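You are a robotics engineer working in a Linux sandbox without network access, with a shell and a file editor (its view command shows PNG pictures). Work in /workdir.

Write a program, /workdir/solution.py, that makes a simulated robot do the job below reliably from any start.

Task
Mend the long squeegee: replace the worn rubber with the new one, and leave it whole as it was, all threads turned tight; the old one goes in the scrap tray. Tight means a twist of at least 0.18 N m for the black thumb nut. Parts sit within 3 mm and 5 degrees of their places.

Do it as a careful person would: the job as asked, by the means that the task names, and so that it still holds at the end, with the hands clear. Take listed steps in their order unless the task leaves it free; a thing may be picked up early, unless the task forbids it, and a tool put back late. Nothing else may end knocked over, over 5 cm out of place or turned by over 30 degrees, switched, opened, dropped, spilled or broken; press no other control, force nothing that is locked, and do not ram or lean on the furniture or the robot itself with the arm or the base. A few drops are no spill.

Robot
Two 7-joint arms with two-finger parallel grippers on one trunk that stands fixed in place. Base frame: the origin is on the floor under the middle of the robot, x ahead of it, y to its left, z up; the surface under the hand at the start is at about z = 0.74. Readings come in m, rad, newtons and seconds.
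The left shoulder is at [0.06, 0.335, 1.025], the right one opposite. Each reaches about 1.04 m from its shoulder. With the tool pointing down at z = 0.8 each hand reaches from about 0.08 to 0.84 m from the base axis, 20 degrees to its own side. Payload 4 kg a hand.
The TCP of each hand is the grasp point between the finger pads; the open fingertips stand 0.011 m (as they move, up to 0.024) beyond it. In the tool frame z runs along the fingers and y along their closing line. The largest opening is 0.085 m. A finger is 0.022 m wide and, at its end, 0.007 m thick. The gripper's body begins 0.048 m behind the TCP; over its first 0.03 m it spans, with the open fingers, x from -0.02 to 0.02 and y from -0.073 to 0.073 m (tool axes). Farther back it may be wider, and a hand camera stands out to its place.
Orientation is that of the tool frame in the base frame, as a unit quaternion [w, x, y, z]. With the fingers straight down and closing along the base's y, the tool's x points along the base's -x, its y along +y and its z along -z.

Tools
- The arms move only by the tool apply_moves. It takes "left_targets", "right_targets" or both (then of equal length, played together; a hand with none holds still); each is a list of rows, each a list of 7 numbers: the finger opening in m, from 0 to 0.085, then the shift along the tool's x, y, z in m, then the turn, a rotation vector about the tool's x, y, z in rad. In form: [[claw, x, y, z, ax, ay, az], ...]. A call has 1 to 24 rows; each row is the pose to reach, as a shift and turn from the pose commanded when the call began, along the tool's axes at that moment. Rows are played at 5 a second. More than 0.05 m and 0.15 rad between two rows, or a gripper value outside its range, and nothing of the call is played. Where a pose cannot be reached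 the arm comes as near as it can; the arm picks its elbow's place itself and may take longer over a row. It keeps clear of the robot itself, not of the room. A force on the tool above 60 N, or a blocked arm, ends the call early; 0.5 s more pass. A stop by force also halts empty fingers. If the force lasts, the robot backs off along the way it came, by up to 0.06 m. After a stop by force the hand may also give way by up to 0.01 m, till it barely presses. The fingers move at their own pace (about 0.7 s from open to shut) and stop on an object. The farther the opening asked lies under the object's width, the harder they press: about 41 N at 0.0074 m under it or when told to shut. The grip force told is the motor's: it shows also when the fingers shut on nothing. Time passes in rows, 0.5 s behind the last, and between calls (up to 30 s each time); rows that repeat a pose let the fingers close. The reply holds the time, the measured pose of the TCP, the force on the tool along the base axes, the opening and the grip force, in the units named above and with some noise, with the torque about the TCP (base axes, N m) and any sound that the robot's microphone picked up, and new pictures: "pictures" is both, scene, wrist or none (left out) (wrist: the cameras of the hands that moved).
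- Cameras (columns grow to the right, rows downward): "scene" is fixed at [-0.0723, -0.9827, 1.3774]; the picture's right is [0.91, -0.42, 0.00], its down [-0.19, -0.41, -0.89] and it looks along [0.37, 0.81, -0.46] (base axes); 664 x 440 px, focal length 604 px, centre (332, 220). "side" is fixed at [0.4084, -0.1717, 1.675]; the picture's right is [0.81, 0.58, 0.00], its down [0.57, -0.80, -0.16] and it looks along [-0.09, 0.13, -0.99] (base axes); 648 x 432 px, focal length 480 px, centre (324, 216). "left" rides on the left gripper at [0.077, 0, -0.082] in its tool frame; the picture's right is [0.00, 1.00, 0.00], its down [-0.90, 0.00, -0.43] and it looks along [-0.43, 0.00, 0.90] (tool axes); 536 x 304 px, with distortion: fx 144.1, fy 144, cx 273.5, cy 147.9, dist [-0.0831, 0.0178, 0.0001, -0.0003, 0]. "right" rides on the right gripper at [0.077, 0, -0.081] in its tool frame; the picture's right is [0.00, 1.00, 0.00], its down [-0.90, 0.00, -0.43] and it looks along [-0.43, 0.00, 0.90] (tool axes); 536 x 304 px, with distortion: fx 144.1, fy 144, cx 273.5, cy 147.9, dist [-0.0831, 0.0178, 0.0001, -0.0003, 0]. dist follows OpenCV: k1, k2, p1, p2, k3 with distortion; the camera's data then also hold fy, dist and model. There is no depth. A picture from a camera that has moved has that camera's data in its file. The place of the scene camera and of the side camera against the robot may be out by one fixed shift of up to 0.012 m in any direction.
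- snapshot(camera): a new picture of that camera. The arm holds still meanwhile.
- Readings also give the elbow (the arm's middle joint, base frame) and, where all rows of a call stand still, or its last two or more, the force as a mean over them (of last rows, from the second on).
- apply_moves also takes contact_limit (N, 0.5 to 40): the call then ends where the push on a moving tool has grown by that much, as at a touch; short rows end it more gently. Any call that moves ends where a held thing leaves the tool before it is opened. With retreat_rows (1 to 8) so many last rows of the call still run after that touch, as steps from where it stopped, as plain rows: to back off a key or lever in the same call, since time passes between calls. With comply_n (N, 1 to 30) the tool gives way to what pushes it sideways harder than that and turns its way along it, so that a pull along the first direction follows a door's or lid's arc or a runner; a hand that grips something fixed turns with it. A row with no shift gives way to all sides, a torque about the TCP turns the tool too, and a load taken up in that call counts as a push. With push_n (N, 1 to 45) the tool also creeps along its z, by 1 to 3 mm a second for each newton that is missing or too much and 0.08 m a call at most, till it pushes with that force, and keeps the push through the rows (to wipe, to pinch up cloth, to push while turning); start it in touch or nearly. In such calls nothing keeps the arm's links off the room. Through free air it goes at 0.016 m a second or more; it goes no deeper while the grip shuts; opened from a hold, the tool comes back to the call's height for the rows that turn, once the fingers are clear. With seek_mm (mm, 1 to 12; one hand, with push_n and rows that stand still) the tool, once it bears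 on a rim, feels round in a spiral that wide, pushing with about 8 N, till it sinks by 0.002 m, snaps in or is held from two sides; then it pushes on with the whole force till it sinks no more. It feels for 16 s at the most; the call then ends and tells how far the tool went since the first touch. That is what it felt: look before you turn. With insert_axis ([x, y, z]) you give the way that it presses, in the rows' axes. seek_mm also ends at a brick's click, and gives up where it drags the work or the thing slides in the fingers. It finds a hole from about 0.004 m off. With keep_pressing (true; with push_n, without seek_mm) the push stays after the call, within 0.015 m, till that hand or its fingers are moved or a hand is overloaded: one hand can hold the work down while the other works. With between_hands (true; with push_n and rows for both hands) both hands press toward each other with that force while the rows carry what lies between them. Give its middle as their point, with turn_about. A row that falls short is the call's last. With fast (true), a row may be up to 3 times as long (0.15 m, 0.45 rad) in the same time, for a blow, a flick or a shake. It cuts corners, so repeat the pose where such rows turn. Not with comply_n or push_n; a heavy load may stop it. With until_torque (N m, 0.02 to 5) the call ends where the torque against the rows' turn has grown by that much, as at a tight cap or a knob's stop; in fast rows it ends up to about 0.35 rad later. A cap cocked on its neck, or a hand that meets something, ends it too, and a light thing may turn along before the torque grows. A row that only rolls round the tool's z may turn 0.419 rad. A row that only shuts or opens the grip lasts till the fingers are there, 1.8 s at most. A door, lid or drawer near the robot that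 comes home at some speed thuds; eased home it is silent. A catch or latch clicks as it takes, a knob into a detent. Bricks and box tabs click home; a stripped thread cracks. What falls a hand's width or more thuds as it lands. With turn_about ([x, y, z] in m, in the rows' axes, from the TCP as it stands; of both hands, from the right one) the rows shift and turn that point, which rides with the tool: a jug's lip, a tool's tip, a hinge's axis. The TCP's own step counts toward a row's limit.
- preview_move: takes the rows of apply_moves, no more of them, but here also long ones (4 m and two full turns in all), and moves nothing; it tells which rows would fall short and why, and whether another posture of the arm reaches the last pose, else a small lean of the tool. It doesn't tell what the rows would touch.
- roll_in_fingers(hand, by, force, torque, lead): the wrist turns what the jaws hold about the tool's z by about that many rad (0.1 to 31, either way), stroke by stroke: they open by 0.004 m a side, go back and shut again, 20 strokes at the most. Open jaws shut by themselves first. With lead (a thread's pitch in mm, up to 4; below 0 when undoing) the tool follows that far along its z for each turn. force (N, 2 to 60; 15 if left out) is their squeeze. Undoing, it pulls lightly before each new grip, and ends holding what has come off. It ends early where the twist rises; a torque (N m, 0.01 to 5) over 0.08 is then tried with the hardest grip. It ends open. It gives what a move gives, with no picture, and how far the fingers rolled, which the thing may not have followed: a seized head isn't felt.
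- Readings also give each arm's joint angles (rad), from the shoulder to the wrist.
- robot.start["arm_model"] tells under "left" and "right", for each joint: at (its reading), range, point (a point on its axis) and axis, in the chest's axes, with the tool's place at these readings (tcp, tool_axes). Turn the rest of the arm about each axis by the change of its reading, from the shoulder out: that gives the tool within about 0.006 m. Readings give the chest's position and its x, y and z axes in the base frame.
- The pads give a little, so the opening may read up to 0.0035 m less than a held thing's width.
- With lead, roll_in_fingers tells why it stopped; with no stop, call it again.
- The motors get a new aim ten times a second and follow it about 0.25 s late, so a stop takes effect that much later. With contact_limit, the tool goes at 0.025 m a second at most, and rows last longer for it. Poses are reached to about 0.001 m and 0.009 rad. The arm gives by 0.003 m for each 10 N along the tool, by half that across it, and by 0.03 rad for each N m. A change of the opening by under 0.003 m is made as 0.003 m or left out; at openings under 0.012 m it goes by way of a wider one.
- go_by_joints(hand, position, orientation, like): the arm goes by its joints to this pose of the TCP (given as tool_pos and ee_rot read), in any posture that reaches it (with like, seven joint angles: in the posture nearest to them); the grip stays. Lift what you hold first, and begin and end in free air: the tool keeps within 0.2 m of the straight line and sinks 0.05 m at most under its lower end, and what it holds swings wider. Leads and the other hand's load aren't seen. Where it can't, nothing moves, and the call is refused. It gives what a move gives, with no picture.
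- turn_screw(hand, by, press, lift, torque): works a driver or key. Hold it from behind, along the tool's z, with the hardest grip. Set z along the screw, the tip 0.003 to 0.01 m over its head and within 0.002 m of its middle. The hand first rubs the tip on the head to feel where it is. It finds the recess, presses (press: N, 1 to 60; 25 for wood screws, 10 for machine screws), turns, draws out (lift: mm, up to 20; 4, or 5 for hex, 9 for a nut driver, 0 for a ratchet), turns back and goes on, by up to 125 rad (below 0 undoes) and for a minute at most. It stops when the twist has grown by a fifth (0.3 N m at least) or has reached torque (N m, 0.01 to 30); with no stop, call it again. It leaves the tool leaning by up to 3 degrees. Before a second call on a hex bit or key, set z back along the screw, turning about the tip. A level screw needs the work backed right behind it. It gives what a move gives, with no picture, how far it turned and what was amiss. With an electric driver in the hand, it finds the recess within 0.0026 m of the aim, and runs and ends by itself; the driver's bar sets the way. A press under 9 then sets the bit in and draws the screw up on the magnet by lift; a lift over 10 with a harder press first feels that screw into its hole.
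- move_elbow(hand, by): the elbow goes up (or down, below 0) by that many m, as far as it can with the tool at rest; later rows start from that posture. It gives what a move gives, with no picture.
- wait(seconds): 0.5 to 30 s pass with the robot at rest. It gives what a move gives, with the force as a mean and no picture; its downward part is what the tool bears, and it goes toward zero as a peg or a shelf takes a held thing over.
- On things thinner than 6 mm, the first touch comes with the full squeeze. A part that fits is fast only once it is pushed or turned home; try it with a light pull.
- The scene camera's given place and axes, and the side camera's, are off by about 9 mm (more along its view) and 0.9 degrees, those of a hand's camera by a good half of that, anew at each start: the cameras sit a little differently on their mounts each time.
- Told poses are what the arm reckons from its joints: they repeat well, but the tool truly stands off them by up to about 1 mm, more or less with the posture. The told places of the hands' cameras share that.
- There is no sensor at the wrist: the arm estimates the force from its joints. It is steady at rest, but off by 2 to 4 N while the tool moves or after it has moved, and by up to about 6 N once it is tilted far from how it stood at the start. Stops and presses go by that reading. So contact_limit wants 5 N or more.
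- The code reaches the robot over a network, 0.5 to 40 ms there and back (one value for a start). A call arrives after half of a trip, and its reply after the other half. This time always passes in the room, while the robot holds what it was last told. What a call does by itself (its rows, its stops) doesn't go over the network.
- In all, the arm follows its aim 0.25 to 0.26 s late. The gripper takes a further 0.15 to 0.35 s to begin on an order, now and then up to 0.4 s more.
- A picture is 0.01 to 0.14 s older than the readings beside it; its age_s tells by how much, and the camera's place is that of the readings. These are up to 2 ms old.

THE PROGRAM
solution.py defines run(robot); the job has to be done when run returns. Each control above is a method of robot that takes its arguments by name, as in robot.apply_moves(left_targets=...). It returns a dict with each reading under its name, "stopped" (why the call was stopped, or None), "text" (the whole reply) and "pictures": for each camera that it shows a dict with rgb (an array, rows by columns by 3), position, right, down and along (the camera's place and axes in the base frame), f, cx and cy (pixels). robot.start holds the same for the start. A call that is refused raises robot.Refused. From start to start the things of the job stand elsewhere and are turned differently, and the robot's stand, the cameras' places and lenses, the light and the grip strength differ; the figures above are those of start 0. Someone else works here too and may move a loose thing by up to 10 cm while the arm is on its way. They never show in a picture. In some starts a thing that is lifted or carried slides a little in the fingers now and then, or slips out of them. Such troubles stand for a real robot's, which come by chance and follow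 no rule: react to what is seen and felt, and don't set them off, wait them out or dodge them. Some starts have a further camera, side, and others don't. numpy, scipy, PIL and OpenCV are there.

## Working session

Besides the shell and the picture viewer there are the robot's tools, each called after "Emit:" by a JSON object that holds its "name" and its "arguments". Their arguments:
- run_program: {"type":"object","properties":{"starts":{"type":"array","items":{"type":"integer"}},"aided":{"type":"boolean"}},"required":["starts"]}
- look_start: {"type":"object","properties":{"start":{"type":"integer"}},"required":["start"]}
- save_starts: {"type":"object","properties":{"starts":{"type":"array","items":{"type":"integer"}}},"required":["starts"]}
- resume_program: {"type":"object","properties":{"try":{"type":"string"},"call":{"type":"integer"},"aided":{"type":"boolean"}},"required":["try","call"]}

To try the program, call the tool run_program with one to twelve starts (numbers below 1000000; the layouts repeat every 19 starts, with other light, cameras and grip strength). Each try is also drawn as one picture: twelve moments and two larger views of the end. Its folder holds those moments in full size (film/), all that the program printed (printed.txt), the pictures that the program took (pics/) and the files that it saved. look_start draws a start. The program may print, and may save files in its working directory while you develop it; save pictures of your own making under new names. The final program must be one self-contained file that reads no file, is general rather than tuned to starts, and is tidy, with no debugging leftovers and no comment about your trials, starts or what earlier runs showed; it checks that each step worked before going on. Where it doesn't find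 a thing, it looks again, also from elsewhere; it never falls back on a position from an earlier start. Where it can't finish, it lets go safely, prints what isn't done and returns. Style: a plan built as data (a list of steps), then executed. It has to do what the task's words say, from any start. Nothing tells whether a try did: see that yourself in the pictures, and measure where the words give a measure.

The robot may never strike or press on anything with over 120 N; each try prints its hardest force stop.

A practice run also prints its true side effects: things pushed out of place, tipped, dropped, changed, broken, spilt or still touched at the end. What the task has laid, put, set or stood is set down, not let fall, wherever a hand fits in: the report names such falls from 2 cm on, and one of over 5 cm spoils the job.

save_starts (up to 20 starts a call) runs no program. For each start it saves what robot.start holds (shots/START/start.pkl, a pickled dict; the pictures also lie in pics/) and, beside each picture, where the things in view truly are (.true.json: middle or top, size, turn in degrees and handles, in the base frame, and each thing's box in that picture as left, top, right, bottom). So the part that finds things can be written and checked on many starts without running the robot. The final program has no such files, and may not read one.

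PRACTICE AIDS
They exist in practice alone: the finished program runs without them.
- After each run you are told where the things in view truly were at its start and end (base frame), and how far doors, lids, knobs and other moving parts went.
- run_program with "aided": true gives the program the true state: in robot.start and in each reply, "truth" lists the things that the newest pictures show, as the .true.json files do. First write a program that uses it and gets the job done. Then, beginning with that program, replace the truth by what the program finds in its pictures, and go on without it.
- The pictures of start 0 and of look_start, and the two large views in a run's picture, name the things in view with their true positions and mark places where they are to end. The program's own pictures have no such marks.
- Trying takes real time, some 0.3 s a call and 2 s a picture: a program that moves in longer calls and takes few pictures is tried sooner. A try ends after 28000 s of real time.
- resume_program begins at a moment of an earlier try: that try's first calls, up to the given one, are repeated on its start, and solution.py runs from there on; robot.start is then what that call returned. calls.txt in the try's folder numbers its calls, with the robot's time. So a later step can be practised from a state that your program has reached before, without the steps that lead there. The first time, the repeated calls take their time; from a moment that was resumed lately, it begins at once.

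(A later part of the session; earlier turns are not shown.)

View /workdir/v/a.png

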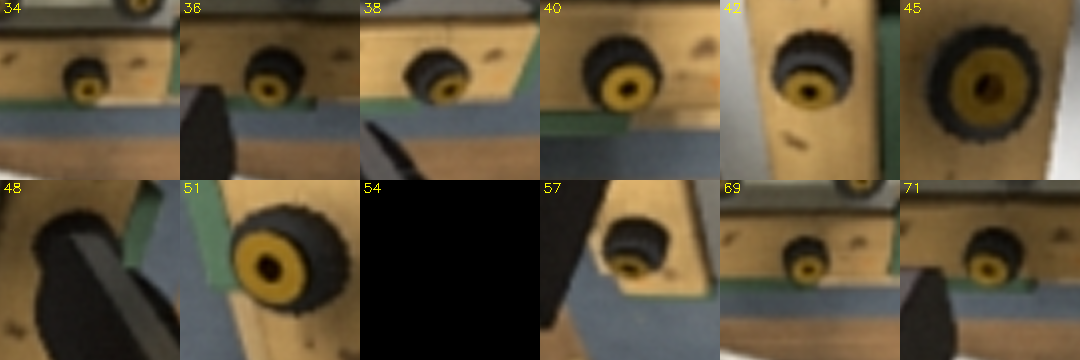

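```bash
cd /workdir && cat build.sh && wc -l src/* && cat src/10_head.py src/20_vision.py
```

```text
#!/bin/sh
cd /workdir
if [ "$1" = final ]; then cat src/10_head.py src/20_vision.py src/30_hand.py src/40_job.py > solution.py
else cat src/10_head.py src/20_vision.py src/30_hand.py src/40_job.py src/90_debug.py $1 > solution.py; fi
python3 -c "import ast;ast.parse(open('solution.py').read())" && python3 -m pyflakes solution.py 2>/dev/null; wc -l solution.py
  157 src/10_head.py
  447 src/20_vision.py
  124 src/30_hand.py
  719 src/40_job.py
   47 src/90_debug.py
   21 src/91_early.py
   12 src/92_exp.py
   48 src/93_drop.py
 1575 total
"""Mend the long squeegee: nuts and clamp bar off, worn rubber to the scrap tray, new rubber on,
bar and nuts back, nuts tight.  The right hand does the work and sees with its own camera."""
import itertools
import math
from dataclasses import dataclass

import cv2
import numpy as np
from scipy.optimize import least_squares
from scipy.spatial.transform import Rotation

# ---------------------------------------------------------------- the parts (m)
TABLE_Z = 0.74
PLATE_Z = TABLE_Z + 0.022           # the squeegee's plate, which carries the studs
HANDLE_Z = TABLE_Z + 0.033
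STUD_Z = TABLE_Z + 0.048            # tips of the studs
STUDS = (-0.07, 0.0, 0.07)          # along the squeegee
PLATE_FRONT = -0.012                # across it, from the studs toward the handle
PLATE_BACK = 0.032
HANDLE_MIDDLE = 0.058
HALF_LENGTH = 0.1
HOLE_RADIUS = 0.0034
NUT_HEIGHT = 0.015
NUT_WIDTH = 0.026
NUT_FLATS = math.radians(45)        # from one to the next
RING_RADIUS = 0.0055                # the nut's brass insert, on its top
COLLAR_RADIUS = 0.009               # and on its underside
LEAD = 0.001                        # of the thread, a turn
TRAY_LENGTH = 0.245
TRAY_WIDTH = 0.09
TRAY_FLOOR = TABLE_Z + 0.004
TRAY_RIM = TABLE_Z + 0.025


@dataclass(frozen=True)
class Part:
    """A flat part that goes over the studs.  Its frame lies in its middle hole on the top face,
    with y along the squeegee and x toward the handle."""
    name: str
    colour: str
    front: float
    back: float
    thickness: float
    seat_z: float                   # of its underside on the squeegee
    half_length: float = HALF_LENGTH

    @property
    def width(self):
        return self.back - self.front

    @property
    def middle(self):
        return (self.back + self.front) / 2

    @property
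    def underside(self):
        return [[x, way * self.half_length, -self.thickness] for x in (self.front, self.back) for way in (-1, 1)]

    def box(self, pose, margin):
        return Box(pose, (self.front - margin, -self.half_length - margin, -self.thickness),
                   (self.back + margin, self.half_length + margin, 0.0))


WORN = Part("worn rubber", "orange", -0.034, 0.012, 0.009, PLATE_Z)
NEW = Part("new rubber", "green", -0.034, 0.012, 0.009, PLATE_Z)
BAR = Part("clamp bar", "grey", -0.011, 0.011, 0.008, PLATE_Z + NEW.thickness)
BAR_Z = BAR.seat_z + BAR.thickness
NUT = Part("nut", "black", -NUT_WIDTH / 2, NUT_WIDTH / 2, NUT_HEIGHT, BAR_Z, NUT_WIDTH / 2)
NUT_Z = BAR_Z + NUT_HEIGHT          # top of a nut that is screwed home

DOWN = np.diag([-1.0, 1.0, -1.0])   # tool axes with the fingers down, at heading 0
UP = np.array([0.0, 0.0, 1.0])


class Trouble(Exception):
    """A step did not work out."""


class Lost(Trouble):
    """A part is no longer in the hand, or where it was laid."""


# ---------------------------------------------------------------- geometry
def spin(angle):
    return Rotation.from_rotvec([0.0, 0.0, angle]).as_matrix()


def wrap(angle, period=2 * math.pi):
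    return (angle + period / 2) % period - period / 2


def at_height(point, z):
    return np.array([point[0], point[1], z])


def flat_distance(a, b):
    return math.hypot(a[0] - b[0], a[1] - b[1])


class Pose:
    def __init__(self, place, axes):
        self.place = np.asarray(place, float)
        self.axes = np.asarray(axes, float)

    def __call__(self, points):
        return np.asarray(points, float) @ self.axes.T + self.place

    def __matmul__(self, other):
        return Pose(self(other.place), self.axes @ other.axes)

    def inverse(self):
        return Pose(-self.place @ self.axes, self.axes.T)

    def nudged(self, step):
        """Shifted by step[:3] and turned by step[3:], both in its own axes."""
        return self @ Pose(step[:3], Rotation.from_rotvec(step[3:]).as_matrix())

    def step_to(self, other):
        """The step that nudges this pose onto the other."""
        local = self.inverse() @ other
        return np.concatenate([local.place, Rotation.from_matrix(local.axes).as_rotvec()])

    def raised(self, height):
        return Pose(self.place + height * UP, self.axes)

    def at_height(self, z):
        return Pose(at_height(self.place, z), self.axes)

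    def turned(self, angle):
        return Pose(self.place, self.axes @ spin(angle))

    @property
    def yaw(self):
        return math.atan2(-self.axes[0, 1], self.axes[1, 1])

    @property
    def tilt(self):
        return math.acos(min(1.0, abs(self.axes[2, 2])))


class Box:
    """A box between two corners in a pose's axes."""

    def __init__(self, pose, corner, opposite):
        self.pose, self.low, self.high = pose, np.minimum(corner, opposite), np.maximum(corner, opposite)

    def crossed(self, eye, points):
        """Which of the lines from the eye to the points go through it."""
        to_box = self.pose.inverse()
        start = to_box(eye)
        rays = to_box(points) - start
        rays = np.where(np.abs(rays) < 1e-9, 1e-9, rays)
        a, b = (self.low - start) / rays, (self.high - start) / rays
        enters, leaves = np.minimum(a, b).max(-1), np.maximum(a, b).min(-1)
        return (enters < leaves) & (enters < 1) & (leaves > 0)


# ---------------------------------------------------------------- seeing
class View:
    """A picture of the hand camera.  mount corrects the camera's told place and axes; blocks are
    the things in its way, to begin with the gripper."""

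    def __init__(self, picture, tool, opening, mount):
        self.rgb = np.asarray(picture["rgb"], np.float32)
        axes = np.column_stack([picture[k] for k in ("right", "down", "along")])
        self.told = Pose(picture["position"], Rotation.from_matrix(axes).as_matrix())
        self.focal = np.array([picture["f"], picture.get("fy", picture["f"])])
        self.centre = np.array([picture["cx"], picture["cy"]])
        self.dist = np.asarray(picture.get("dist", np.zeros(5)), float)
        self.tool = tool
        self.opening = opening
        self.camera = self.told.nudged(mount)
        gap = opening / 2
        self.blocks = [Box(tool, (-0.02, -0.045, -0.15), (0.025, 0.045, -0.056))]
        for side in (-1, 1):
            self.blocks += [Box(tool, (-0.012, side * gap, -0.02), (0.012, side * (gap + 0.009), 0.022)),
                            Box(tool, (-0.012, side * (gap + 0.001), -0.06), (0.014, side * (gap + 0.016), -0.012)),
                            Box(tool, (-0.02, side * (gap + 0.008), -0.09), (0.02, side * (gap + 0.03), -0.028))]

    def project(self, points):
        local = self.camera.inverse()(points)
        flat = np.clip(local[..., :2] / np.maximum(local[..., 2:], 1e-3), -2.6, 2.6)
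        x, y = flat[..., 0], flat[..., 1]
        k1, k2, p1, p2, k3 = self.dist
        r2 = x * x + y * y
        radial = 1 + r2 * (k1 + r2 * (k2 + r2 * k3))
        bent = np.stack([x * radial + 2 * p1 * x * y + p2 * (r2 + 2 * x * x),
                         y * radial + p1 * (r2 + 2 * y * y) + 2 * p2 * x * y], -1)
        return bent * self.focal + self.centre

    def colours(self, points):
        """The picture's colours at a grid of points in the room."""
        pixels = self.project(points).astype(np.float32)
        return cv2.remap(self.rgb, pixels[..., 0], pixels[..., 1], cv2.INTER_CUBIC,
                         borderMode=cv2.BORDER_REPLICATE)

    def shows(self, points):
        """Which points lie in the picture with nothing known in front of them."""
        pixels = self.project(points)
        seen = np.all((pixels > 2) & (pixels < np.array(self.rgb.shape[1::-1]) - 3), -1)
        for box in self.blocks:
            seen &= ~box.crossed(self.camera.place, points)
        return seen

    def plan(self, middle, half, step):
        """The picture laid on a level square: its colours, its points and which of them show."""
        grid = np.arange(-int(half / step), int(half / step) + 1) * step
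        x, y = np.meshgrid(grid + middle[0], grid + middle[1], indexing="ij")
        points = np.stack([x, y, np.full_like(x, middle[2])], -1)
        return self.colours(points), points, self.shows(points)

    def lift(self, point, z):
        """The point at height z that lies on the same ray."""
        eye = self.camera.place
        return eye + (point - eye) * (z - eye[2]) / (point[..., 2:] - eye[2])


def ring_mean(image, inner, outer, step):
    grid = np.arange(-int(outer / step), int(outer / step) + 1) * step
    radius = np.hypot(*np.meshgrid(grid, grid))
    kernel = ((radius >= inner) & (radius <= outer)).astype(np.float32)
    return cv2.filter2D(image, -1, kernel / kernel.sum(), borderType=cv2.BORDER_REPLICATE)


def peaks(score, points, least, spacing, most):
    """The highest local maxima of a score, as (score, point); spacing is in cells."""
    tops = (score >= cv2.dilate(score, np.ones((spacing, spacing), np.uint8))) & (score > least)
    order = np.argsort(-score[tops])[:most]
    return list(zip(score[tops][order], points[tops][order]))


def spot_nuts(view, middle, half, least=0.16):
    """Brass rings in black discs near a point."""
    step = 0.001
    rgb, points, seen = view.plan(middle, half + 0.012, step)
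    yellow = (rgb[..., 0] + rgb[..., 1]) / 2 - rgb[..., 2]
    light = rgb.mean(-1)
    disc = (0.0075, 0.0105, step)
    disc_light, disc_yellow = ring_mean(light, *disc), ring_mean(yellow, *disc)
    spread = sum(np.sqrt(np.maximum(ring_mean(c * c, *disc) - m * m, 0))
                 for c, m in ((light, disc_light), (yellow, disc_yellow)))
    score = ((ring_mean(yellow, 0.002, RING_RADIUS, step) - disc_yellow)
             / (0.5 * disc_light + np.abs(disc_yellow) + 1.5 * spread + 8))
    inside = np.abs(points - middle).max(-1) <= half
    return peaks(np.where(seen & inside, score, 0).astype(np.float32), points, least, 15, 12)


def spot_black(view, middle, half, least):
    """Black things of about a nut's size near a point."""
    step = 0.0015
    rgb, points, seen = view.plan(middle, half + 0.025, step)
    rgb = np.log(np.maximum(rgb, 0) + 8)
    light = rgb.max(-1)
    wide, narrow = (cv2.getStructuringElement(cv2.MORPH_ELLIPSE, (size, size)) for size in (27, 7))
    depth = cv2.morphologyEx(cv2.morphologyEx(light, cv2.MORPH_BLACKHAT, wide), cv2.MORPH_OPEN, narrow)
    tint = ring_mean(light - rgb.min(-1), 0.0, 0.007, step)
    score = ring_mean(depth, 0.0, 0.011, step) - 1.5 * ring_mean(depth, 0.018, 0.024, step) - 0.5 * tint
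    clear = ring_mean(seen.astype(np.float32), 0.0, 0.016, step) > 0.99
    inside = np.abs(points - middle).max(-1) <= half
    return peaks(np.where(clear & inside, score, 0).astype(np.float32), points, least, 17, 12)


def edge_offsets(view, points, normals, reach, sign=0):
    """How far along its normal the picture has an edge from each point, and how clear it is.
    sign says whether it gets lighter (1) or darker (-1) that way; 0 takes any change of colour."""
    steps = np.linspace(-reach, reach, 41)
    line = points[:, None] + steps[:, None] * normals[:, None]
    colours = cv2.GaussianBlur(view.colours(line), (5, 1), 0)
    pixel_step = np.linalg.norm(view.project(line[:, 21]) - view.project(line[:, 20]), axis=-1)
    slope = np.gradient(colours, axis=1) / np.maximum(pixel_step, 1e-6)[:, None, None]
    if sign:
        strength = sign * slope[..., :2].mean(-1)
    else:
        tint = slope - slope.mean(-1, keepdims=True)
        strength = np.sqrt(slope.mean(-1) ** 2 + 2 * (tint ** 2).sum(-1))
    best = np.argmax(strength * np.exp(-0.5 * (steps / reach) ** 2), 1)
    rows = np.arange(len(points))
    for _ in range(3):
        best = np.clip(best, 1, 39)
        best = best + np.argmax(strength[rows[:, None], best[:, None] + [-1, 0, 1]], 1) - 1
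    found = (best > 0) & (best < 40)
    best = np.clip(best, 1, 39)
    before, top, after = (strength[rows, best + k] for k in (-1, 0, 1))
    part = np.clip(0.5 * (before - after) / np.minimum(before - 2 * top + after, -1e-6), -1, 1)
    found &= view.shows(line[rows, best] + 0.001 * normals)
    found &= view.shows(line[rows, best] - 0.001 * normals)
    clearness = np.clip((top - 2.5) / 5, 0, 1) * found
    return steps[best] + part * (steps[1] - steps[0]), clearness


def circle(count):
    angles = np.arange(count) * 2 * math.pi / count
    return np.column_stack([np.cos(angles), np.sin(angles), np.zeros(count)])


def centre_ring(view, point, wanted=RING_RADIUS):
    """The middle of a brass ring of the wanted radius near a point, at that point's height; None if unclear."""
    normals = circle(32)
    design = np.column_stack([normals[:, :2], np.ones(32)])
    point, radius = np.array(point, float), wanted
    for reach in (0.003, 0.002, 0.002):
        offsets, weight = edge_offsets(view, point + radius * normals, normals, reach, -1)
        weight = np.sqrt(weight)
        if (weight > 0).sum() < 22:
            return None
        trust = weight
        for _ in range(4):
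            fit = np.linalg.lstsq(design * trust[:, None], offsets * trust, rcond=None)[0]
            misses = offsets - design @ fit
            trust = weight / (1 + (misses / 0.0004) ** 2)
        point[:2] += fit[:2]
        radius += fit[2]
    if abs(radius - wanted) > 0.0014 or np.median(np.abs(misses[weight > 0])) > 0.0004:
        return None
    return point


def nut_near(view, point, half):
    """The middle of the top of the nut nearest to a point at that height, or None."""
    for _, spot in sorted(spot_nuts(view, point, half), key=lambda entry: flat_distance(entry[1], point)):
        middle = centre_ring(view, spot)
        if middle is not None:
            return middle
    return None


def crossing(views, spots):
    """Where the rays of two views through two spots come nearest, and by how much they miss."""
    eyes = np.array([view.camera.place for view in views])
    rays = np.array(spots) - eyes
    lengths = np.linalg.lstsq(rays.T * [1, -1], eyes[1] - eyes[0], rcond=None)[0]
    ends = eyes + lengths[:, None] * rays
    return ends.mean(0), np.linalg.norm(ends[1] - ends[0])


def in_line(spots, slack):
    """Triples of spots spaced like the studs, the best first, as (middle, direction, spacing)."""
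    found = []
    for (score_a, a), (score_b, b) in itertools.combinations(spots, 2):
        spacing = np.linalg.norm(b - a) / 2
        if abs(spacing / STUDS[2] - 1) > slack:
            continue
        for score, middle in spots:
            miss = np.linalg.norm(middle - (a + b) / 2)
            if miss < 0.005:
                found.append((min(score_a, score_b, score) * (1 - miss / 0.01),
                              (a + b + middle) / 3, (b - a) / (2 * spacing), spacing))
    return [entry[1:] for entry in sorted(found, key=lambda entry: -entry[0])]


def colour_shares(rgb):
    """Masks for the colours of the job's things."""
    r, g, b = (rgb[..., k] + 2.0 for k in range(3))
    return {"green": (g > 1.22 * r) & (g > 1.15 * b),
            "red": (r > 1.35 * g) & (r - g > 2.5 * (g - b)),
            "orange": (r > 1.2 * g) & (r > 1.7 * b) & (r - g < 2.5 * (g - b)),
            "grey": (r < 1.2 * g) & (g < 1.2 * r) & (r < 1.7 * b) & (b < 1.15 * r)}


def share(view, pose, across, colour):
    """How much of a band along a strip's frame has that colour."""
    x, y = np.meshgrid(np.linspace(*across, 5), np.linspace(-0.09, 0.09, 30))
    points = pose(np.stack([x, y, np.zeros_like(x)], -1))
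    seen = view.shows(points)
    return colour_shares(view.colours(points))[colour][seen].mean() if seen.any() else 0.0


def face_share(view, strip, pose):
    return share(view, pose, (strip.front + 0.004, strip.back - 0.004), strip.colour)


def spot_squeegee(view, middle, half):
    """The frame of the whole squeegee, from its nuts and the worn rubber in front of them."""
    for place, along, _ in in_line(spot_nuts(view, at_height(middle, NUT_Z), half), 0.1):
        for way in (along, -along):
            axes = spin(math.atan2(-way[0], way[1]))
            rubber = Pose(at_height(place, BAR.seat_z), axes)
            handle = Pose(at_height(place, HANDLE_Z), axes)
            if (share(view, rubber, (-0.029, -0.019), "orange") > 0.5
                    and share(view, rubber, (0.02, 0.03), "orange") < 0.4
                    and share(view, handle, (0.05, 0.066), "green") < 0.2):
                return Pose(at_height(place, 0.0), axes)
    return None


def calibrate(views, frame):
    """The correction of the camera's mount and the squeegee's frame, from pictures of the three
    nuts taken at several headings; None if they don't agree."""
    def nuts(values):
        return Pose([values[6], values[7], values[9]], spin(values[8]))([[0, y, 0] for y in STUDS])

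    def misses(values):
        for view in views:
            view.camera = view.told.nudged(values[:6])
        places = nuts(values)
        return np.concatenate([view.project(places[k]) - pixel for view, k, pixel in sightings])

    def costs(values):
        return np.concatenate([misses(values) / 0.4, values[:3] / 0.008, values[3:6] / 0.012,
                               [(values[9] - NUT_Z) / 0.0003]])

    values = np.array([0.0] * 6 + [*frame.place[:2], frame.yaw, NUT_Z])
    for half in (0.022, 0.005):
        sightings = []
        for view, (k, nut) in itertools.product(views, enumerate(nuts(values))):
            for _, spot in spot_nuts(view, nut, half)[:1]:
                middle = centre_ring(view, spot)
                if middle is not None:
                    sightings.append((view, k, view.project(middle)))
        if len(sightings) < 1.7 * len(views):
            return None
        values = least_squares(costs, values, loss="soft_l1", x_scale=0.001).x
    if np.median(np.abs(misses(values))) > 0.6:
        return None
    return values[:6], Pose([values[6], values[7], 0.0], spin(values[8]))


class Outline:
    """Points on a part's edges in its own frame, with their outward normals."""
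    SIDE, END, HOLE = range(3)

    def __init__(self, front, back, half_length, sides=(-1, 1), holes=False, corner=0.002):
        entries = []
        for way in (-1, 1):
            x = front if way < 0 else back
            if way in sides:
                entries += [((x, y, 0), (way, 0, 0), self.SIDE)
                            for y in np.arange(corner + 0.001 - half_length, half_length - corner, 0.002)]
            entries += [((x, way * half_length, 0), (0, way, 0), self.END)
                        for x in np.arange(front + corner, back - corner + 0.0005, 0.001)]
        for y in STUDS if holes else ():
            entries += [(HOLE_RADIUS * way + [0, y, 0], way, self.HOLE) for way in circle(24)]
        self.points, self.normals, self.kinds = (np.array(column) for column in zip(*entries))


def strip_outline(strip, holes, width=None):
    """The outline of a strip, also as the fingers squash it to a width."""
    outline = Outline(strip.front, strip.back, HALF_LENGTH, holes=holes)
    if width is not None:
        outline.points[:, 0] += (outline.points[:, 0] - strip.middle) * (width / strip.width - 1)
    return outline


PLATE_OUTLINE = Outline(PLATE_FRONT, PLATE_BACK, HALF_LENGTH, sides=(-1,))
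TRAY_OUTLINE = Outline(-TRAY_WIDTH / 2, TRAY_WIDTH / 2, TRAY_LENGTH / 2, corner=0.008)

LEVEL = (0.02, 0.02, 1e-5, 1e-4, 1e-4, 0.2)     # how free a fit is: three shifts, three turns
LYING = (0.02, 0.02, 0.003, 0.01, 0.03, 0.2)
HELD = (0.02, 0.02, 0.001, 0.01, 0.003, 0.2)
PITCHES = (0, 0.07, -0.07, 0.15, -0.15)         # of a strip, end against end
SLANTS = sorted(itertools.product(PITCHES, (0, 0.25, -0.25, 0.5, -0.5)), key=lambda slant: math.hypot(3 * slant[0], slant[1]))


def fit_outline(view, outline, guess, freedom, reaches=(0.004, 0.0025, 0.0016)):
    """The pose that lays an outline on the picture's edges, and how well it agrees (0 to 1)."""
    step = np.zeros(6)
    holes = outline.kinds == Outline.HOLE
    coarseness = max(1.0, np.linalg.norm(guess.place - view.camera.place) / 0.16)
    for reach in np.multiply(reaches, coarseness):
        pose = guess.nudged(step)
        points, normals = pose(outline.points), outline.normals @ pose.axes.T
        offsets, weight = edge_offsets(view, points, normals, reach)
        if holes.any():
            offsets[holes], weight[holes] = edge_offsets(view, points[holes], normals[holes],
                                                         min(reach, 0.0025), 1)
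        targets = view.project(points + offsets[:, None] * normals)
        along = view.project(points + 0.001 * np.cross(pose.axes[:, 2], normals)) - view.project(points)
        across = along[:, ::-1] * [1, -1] / np.maximum(np.linalg.norm(along, axis=1), 1e-9)[:, None]

        slack = 250 * reach / coarseness

        def misses(values):
            return ((view.project(guess.nudged(values)(outline.points)) - targets) * across).sum(1)

        def costs(values):
            scaled = misses(values) / slack
            tamed = np.sign(scaled) * np.sqrt(weight * np.log1p(scaled ** 2)) * slack
            return np.concatenate([tamed, values / freedom])

        step = least_squares(costs, step, x_scale=np.minimum(freedom, 0.003), max_nfev=15).x
    pose = guess.nudged(step)
    visible = view.shows(pose(outline.points))
    agrees = (np.abs(misses(step)) < 0.6) & (weight > 0.1) & visible
    kinds = [outline.kinds == kind for kind in np.unique(outline.kinds)]
    return pose, np.mean([agrees[kind].sum() / max(visible[kind].sum(), 0.45 * kind.sum())
                          for kind in kinds])


def spot_holes(view, middle, half):
    """Small dark spots on an even ground."""
    step = 0.001
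    rgb, points, seen = view.plan(middle, half, step)
    light = np.log(np.maximum(rgb.max(-1), 0) + 8)
    ground = ring_mean(light, 0.0055, 0.0085, step)
    spread = np.sqrt(np.maximum(ring_mean(light * light, 0.0055, 0.0085, step) - ground ** 2, 0))
    score = ground - ring_mean(light, 0.0, 0.0026, step) - 0.7 * spread
    return peaks(np.where(seen, score, 0).astype(np.float32), points, 0.06, 11, 60)


def fit_strip(view, strip, guess, freedom, holes=True, width=None):
    """A strip's pose near a guess, and how well edges and colour bear it out (0 to 1)."""
    pose, agreement = fit_outline(view, strip_outline(strip, holes, width), guess, freedom)
    return pose, agreement * face_share(view, strip, pose)


def poses_through_holes(view, middle, half, slants):
    """Poses that would put a strip's holes on a row of dark spots, at each of the slants."""
    eye = view.camera.place
    rows = in_line(spot_holes(view, middle, half), 0.25)[:15]
    for (pitch, roll), (place, along, spacing), way in itertools.product(slants, rows, (1, -1)):
        near, far = ((place + end * way * spacing * along - eye) / (eye[2] - place[2]) for end in (-1, 1))
        length, climb = 2 * STUDS[2] * math.cos(pitch), 2 * STUDS[2] * math.sin(pitch)
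        depth = (length + climb * way * far @ along) / np.linalg.norm(far - near)
        first, last = eye + depth * near, eye + (depth - climb) * far
        axes = spin(math.atan2(first[0] - last[0], last[1] - first[1]))
        if not pitch and not roll:
            yield Pose(place, axes)
        yield Pose((first + last) / 2, axes @ Rotation.from_euler("XY", [pitch, roll]).as_matrix())


def poses_on_studs(seat):
    """Poses of a strip in its seat, or caught part way down the studs."""
    for height, pitch in itertools.product(np.arange(0, 0.0271, 0.0045), PITCHES):
        if abs(pitch) * HALF_LENGTH < height + 0.002:
            yield seat.nudged([0, 0, height, pitch, 0, 0])


def best_strip(view, strip, guesses, holes=True):
    """The pose near one of the guesses that the picture bears out best; None if none is borne out."""
    best, best_score = None, 0.72
    for guess in guesses:
        if TABLE_Z < guess.place[2] < STUD_Z + 0.03 and face_share(view, strip, guess) > 0.8:
            pose, score = fit_strip(view, strip, guess, LYING, holes)
            if score > best_score:
                best, best_score = pose, score
            if best_score > 0.88:
                break
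    return best


def tray_agreement(view, tray):
    """How much redder it is just inside the tray's rim than just outside, at its sides and ends."""
    inside, outside = (tray(TRAY_OUTLINE.points + offset * TRAY_OUTLINE.normals) for offset in (-0.005, 0.006))
    seen = view.shows(inside) & view.shows(outside)
    red = colour_shares(view.colours(np.stack([inside, outside])))["red"]
    kinds = [seen & (TRAY_OUTLINE.kinds == kind) for kind in (Outline.SIDE, Outline.END)]
    return [(red[0] & ~red[1])[kind].sum() / max(kind.sum(), 40) for kind in kinds]


def spot_tray(view, middle, half):
    """The scrap tray's frame, with y along it, or None."""
    step = 0.003
    rgb, points, seen = view.plan(at_height(middle, TRAY_RIM), half, step)
    colours = colour_shares(rgb)
    red = (colours["red"] & seen).astype(np.float32)
    other = (seen & ~colours["red"]) * np.where(colours["orange"], 0.2, 1).astype(np.float32)
    x, y = np.meshgrid(*[np.arange(-48, 49) * step] * 2, indexing="ij")
    best = (0.15, None)
    for yaw in np.radians(np.arange(-90, 90, 3)):
        across = np.abs(x * math.cos(yaw) + y * math.sin(yaw)) - TRAY_WIDTH / 2
        along = np.abs(y * math.cos(yaw) - x * math.sin(yaw)) - TRAY_LENGTH / 2
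        beyond = np.maximum(across, along)
        inside = (beyond < 0).astype(np.float32)
        around = ((beyond >= 0) & (beyond < 0.012)).astype(np.float32)
        score = (cv2.filter2D(red - other, -1, inside, borderType=cv2.BORDER_CONSTANT)
                 - cv2.filter2D(red, -1, around, borderType=cv2.BORDER_CONSTANT)) / inside.sum()
        if score.max() > best[0]:
            best = (score.max(), Pose(points.reshape(-1, 3)[score.argmax()], spin(yaw)))
    if best[1] is None:
        return None
    pose, _ = fit_outline(view, TRAY_OUTLINE, best[1], LEVEL, (0.006, 0.004, 0.003))
    return pose if min(tray_agreement(view, pose)) > 0.4 else None


def spot_bare_places(view, frame, room):
    """Points on the bare mat beside the squeegee that have so much room all round."""
    step = 0.003
    rgb, points, seen = view.plan(at_height(frame.place, TABLE_Z), 0.27, step)
    rgb = np.log(cv2.GaussianBlur(np.maximum(rgb, 0), (3, 3), 0) + 8)
    light = rgb.mean(-1)
    tint = rgb - light[..., None]
    x, y, _ = np.moveaxis(frame.inverse()(points), -1, 0)
    beside = seen & (x < 0.04) & ((x < -0.042) | (np.abs(y) > 0.125))
    sample = beside & (x > -0.075) & (np.abs(y) < 0.17)
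    if not sample.any():
        return np.zeros((0, 3))
    shade = light - np.median(light[sample])
    bare = (beside & (np.linalg.norm(tint - np.median(tint[sample], 0), axis=-1) < 0.11)
            & (shade > -0.7) & (shade < 0.5))
    bare = cv2.medianBlur(np.pad(bare, 2).astype(np.uint8), 3)
    return points[cv2.distanceTransform(bare, cv2.DIST_L2, 5)[2:-2, 2:-2] * step > room]


def came_along(before, after, points):
    """Whether what lay at a grid of points has moved with the hand rather than stayed."""
    seen = cv2.erode((before.shows(points) & after.shows(points)).astype(np.float32), np.ones((7, 7)))[..., None]
    pixels = before.project(points).astype(np.float32)

    def change(colours):
        difference = (colours - before.colours(points)) * seen
        shading = cv2.blur(difference, (13, 13)) / np.maximum(cv2.blur(seen, (13, 13))[..., None], 0.01)
        return (((difference - shading) * seen) ** 2).sum()

    return change(cv2.remap(after.rgb, pixels[..., 0], pixels[..., 1], cv2.INTER_CUBIC)) < change(after.colours(points))
```

```bash
cd /workdir && cat src/30_hand.py
```

```text
# ---------------------------------------------------------------- moving
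FULL_OPENING = 0.085
HEADING_MIDDLE = math.radians(-120)     # of the range of headings that the wrist can turn through
HEADING_LOW = math.radians(-275)
HEADING_HIGH = math.radians(40)
STROKE = HEADING_HIGH - HEADING_LOW
ALONG = math.radians(-90)               # the heading that grips a strip across
WORK_POSTURE = [0.0, 0.5, -0.85, 1.55, 0.4, 1.35, 2.3]


def in_reach(heading):
    return HEADING_MIDDLE + wrap(heading - HEADING_MIDDLE)


def pointing_down(place, heading):
    return Pose(place, spin(heading) @ DOWN)


def grip_height(underside, width):
    """The TCP's height at which the fingertips stay just clear of what a part rests on."""
    return underside + 0.0015 + np.interp(width, (0.022, 0.044, FULL_OPENING), (0.0227, 0.021, 0.011))


class Hand:
    """One arm.  aim is the pose last commanded, from which the robot counts its rows."""

    def __init__(self, robot, side):
        self.robot, self.side, self.reply = robot, side, robot.start
        self.opening = min(self.width, FULL_OPENING)
        self.aim = self.tool
        self.mount = np.zeros(6)

    def reading(self, name):
        return self.reply[f"{self.side}_{name}"]

    @property
    def tool(self):
        turn = Rotation.from_quat(np.roll(self.reading("ee_rot"), -1))
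        return Pose(self.reading("tool_pos"), turn.as_matrix())

    @property
    def width(self):
        return self.reading("width")

    @property
    def z(self):
        return self.reading("tool_pos")[2]

    @property
    def twist(self):
        return self.reading("ft_torque")[2]

    @property
    def heading(self):
        return in_reach(self.aim.yaw)

    def play(self, rows, **options):
        """Play rows; True if nothing stopped them."""
        rows = [[float(value) for value in row] for row in rows]
        self.reply = self.robot.apply_moves(**{f"{self.side}_targets": rows}, **options)
        self.opening = rows[-1][0]
        wanted = self.aim.nudged(rows[-1][1:])
        miss = wanted.step_to(self.tool)
        astray = np.linalg.norm(miss[:3]) > 0.004 or np.linalg.norm(miss[3:]) > 0.04
        stopped = bool(self.reply["stopped"])
        self.aim = self.tool if stopped or astray or "push_n" in options else wanted.nudged(0.3 * miss)
        return not stopped

    def go(self, goal, step=0.04, rest=0, **options):
        """Go straight to a pose, turning the way that the wrist allows; True if nothing stopped it."""
        def numbers(pose):
            heading = in_reach(pose.yaw)
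            lean = Rotation.from_matrix(spin(-heading) @ pose.axes @ DOWN).as_rotvec()
            return np.array([*pose.place, *lean, heading])

        start, end = numbers(self.aim), numbers(goal)
        count = math.ceil(max(np.linalg.norm((end - start)[:3]) / step,
                              np.linalg.norm((end - start)[3:]) / 0.125, 1))
        way = [Pose(v[:3], spin(v[6]) @ Rotation.from_rotvec(v[3:6]).as_matrix() @ DOWN)
               for v in np.linspace(start, end, count + 1)[1:]] + [goal] * rest
        for first in range(0, len(way), 22):
            rows = [[self.opening, *self.aim.step_to(pose)] for pose in way[first:first + 22]]
            if not self.play(rows, **options):
                return False
        if np.linalg.norm(self.tool.place - goal.place) > 0.008:
            raise Trouble(f"the {self.side} hand fell short of {np.round(goal.place, 3)}")
        return True

    def go_to_height(self, z, **options):
        return self.go(self.aim.at_height(z), **options)

    def settle_at(self, goal):
        """Go to a pose and correct what is missed; True if nothing stopped it."""
        for _ in range(6):
            if not self.go(goal, rest=1):
                return False
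            miss = goal.step_to(self.tool)
            if math.hypot(miss[0], miss[1]) < 0.0004 and abs(miss[5]) < 0.003:
                break
        return True

    def feel_down(self, goal, step=0.0015, limit=7):
        """Go slowly down to a pose; True if something was touched on the way."""
        return not self.go(goal, step=step, contact_limit=limit)

    def set_fingers(self, opening):
        self.play([[opening, 0, 0, 0, 0, 0, 0]])

    def roll(self, angle, rise=0.0, rate=0.41, **options):
        """Turn about the fingers, anticlockwise from above; True if nothing stopped it."""
        parts = np.linspace(0, 1, min(math.ceil(abs(angle) / rate), 24) + 1)[1:]
        return self.play([[self.opening, 0, 0, -rise * k, 0, 0, -angle * k] for k in parts], **options)

    def look(self):
        self.play([[self.opening, 0, 0, 0, 0, 0, 0]], pictures="wrist")
        return View(self.reply["pictures"][self.side], self.tool, self.width, self.mount)

    def take_posture(self, goal, joints):
        turn = np.roll(Rotation.from_matrix(goal.axes).as_quat(), 1)
        self.reply = self.robot.go_by_joints(hand=self.side, position=goal.place.tolist(),
                                             orientation=turn.tolist(), like=joints)
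        self.aim = self.tool
```

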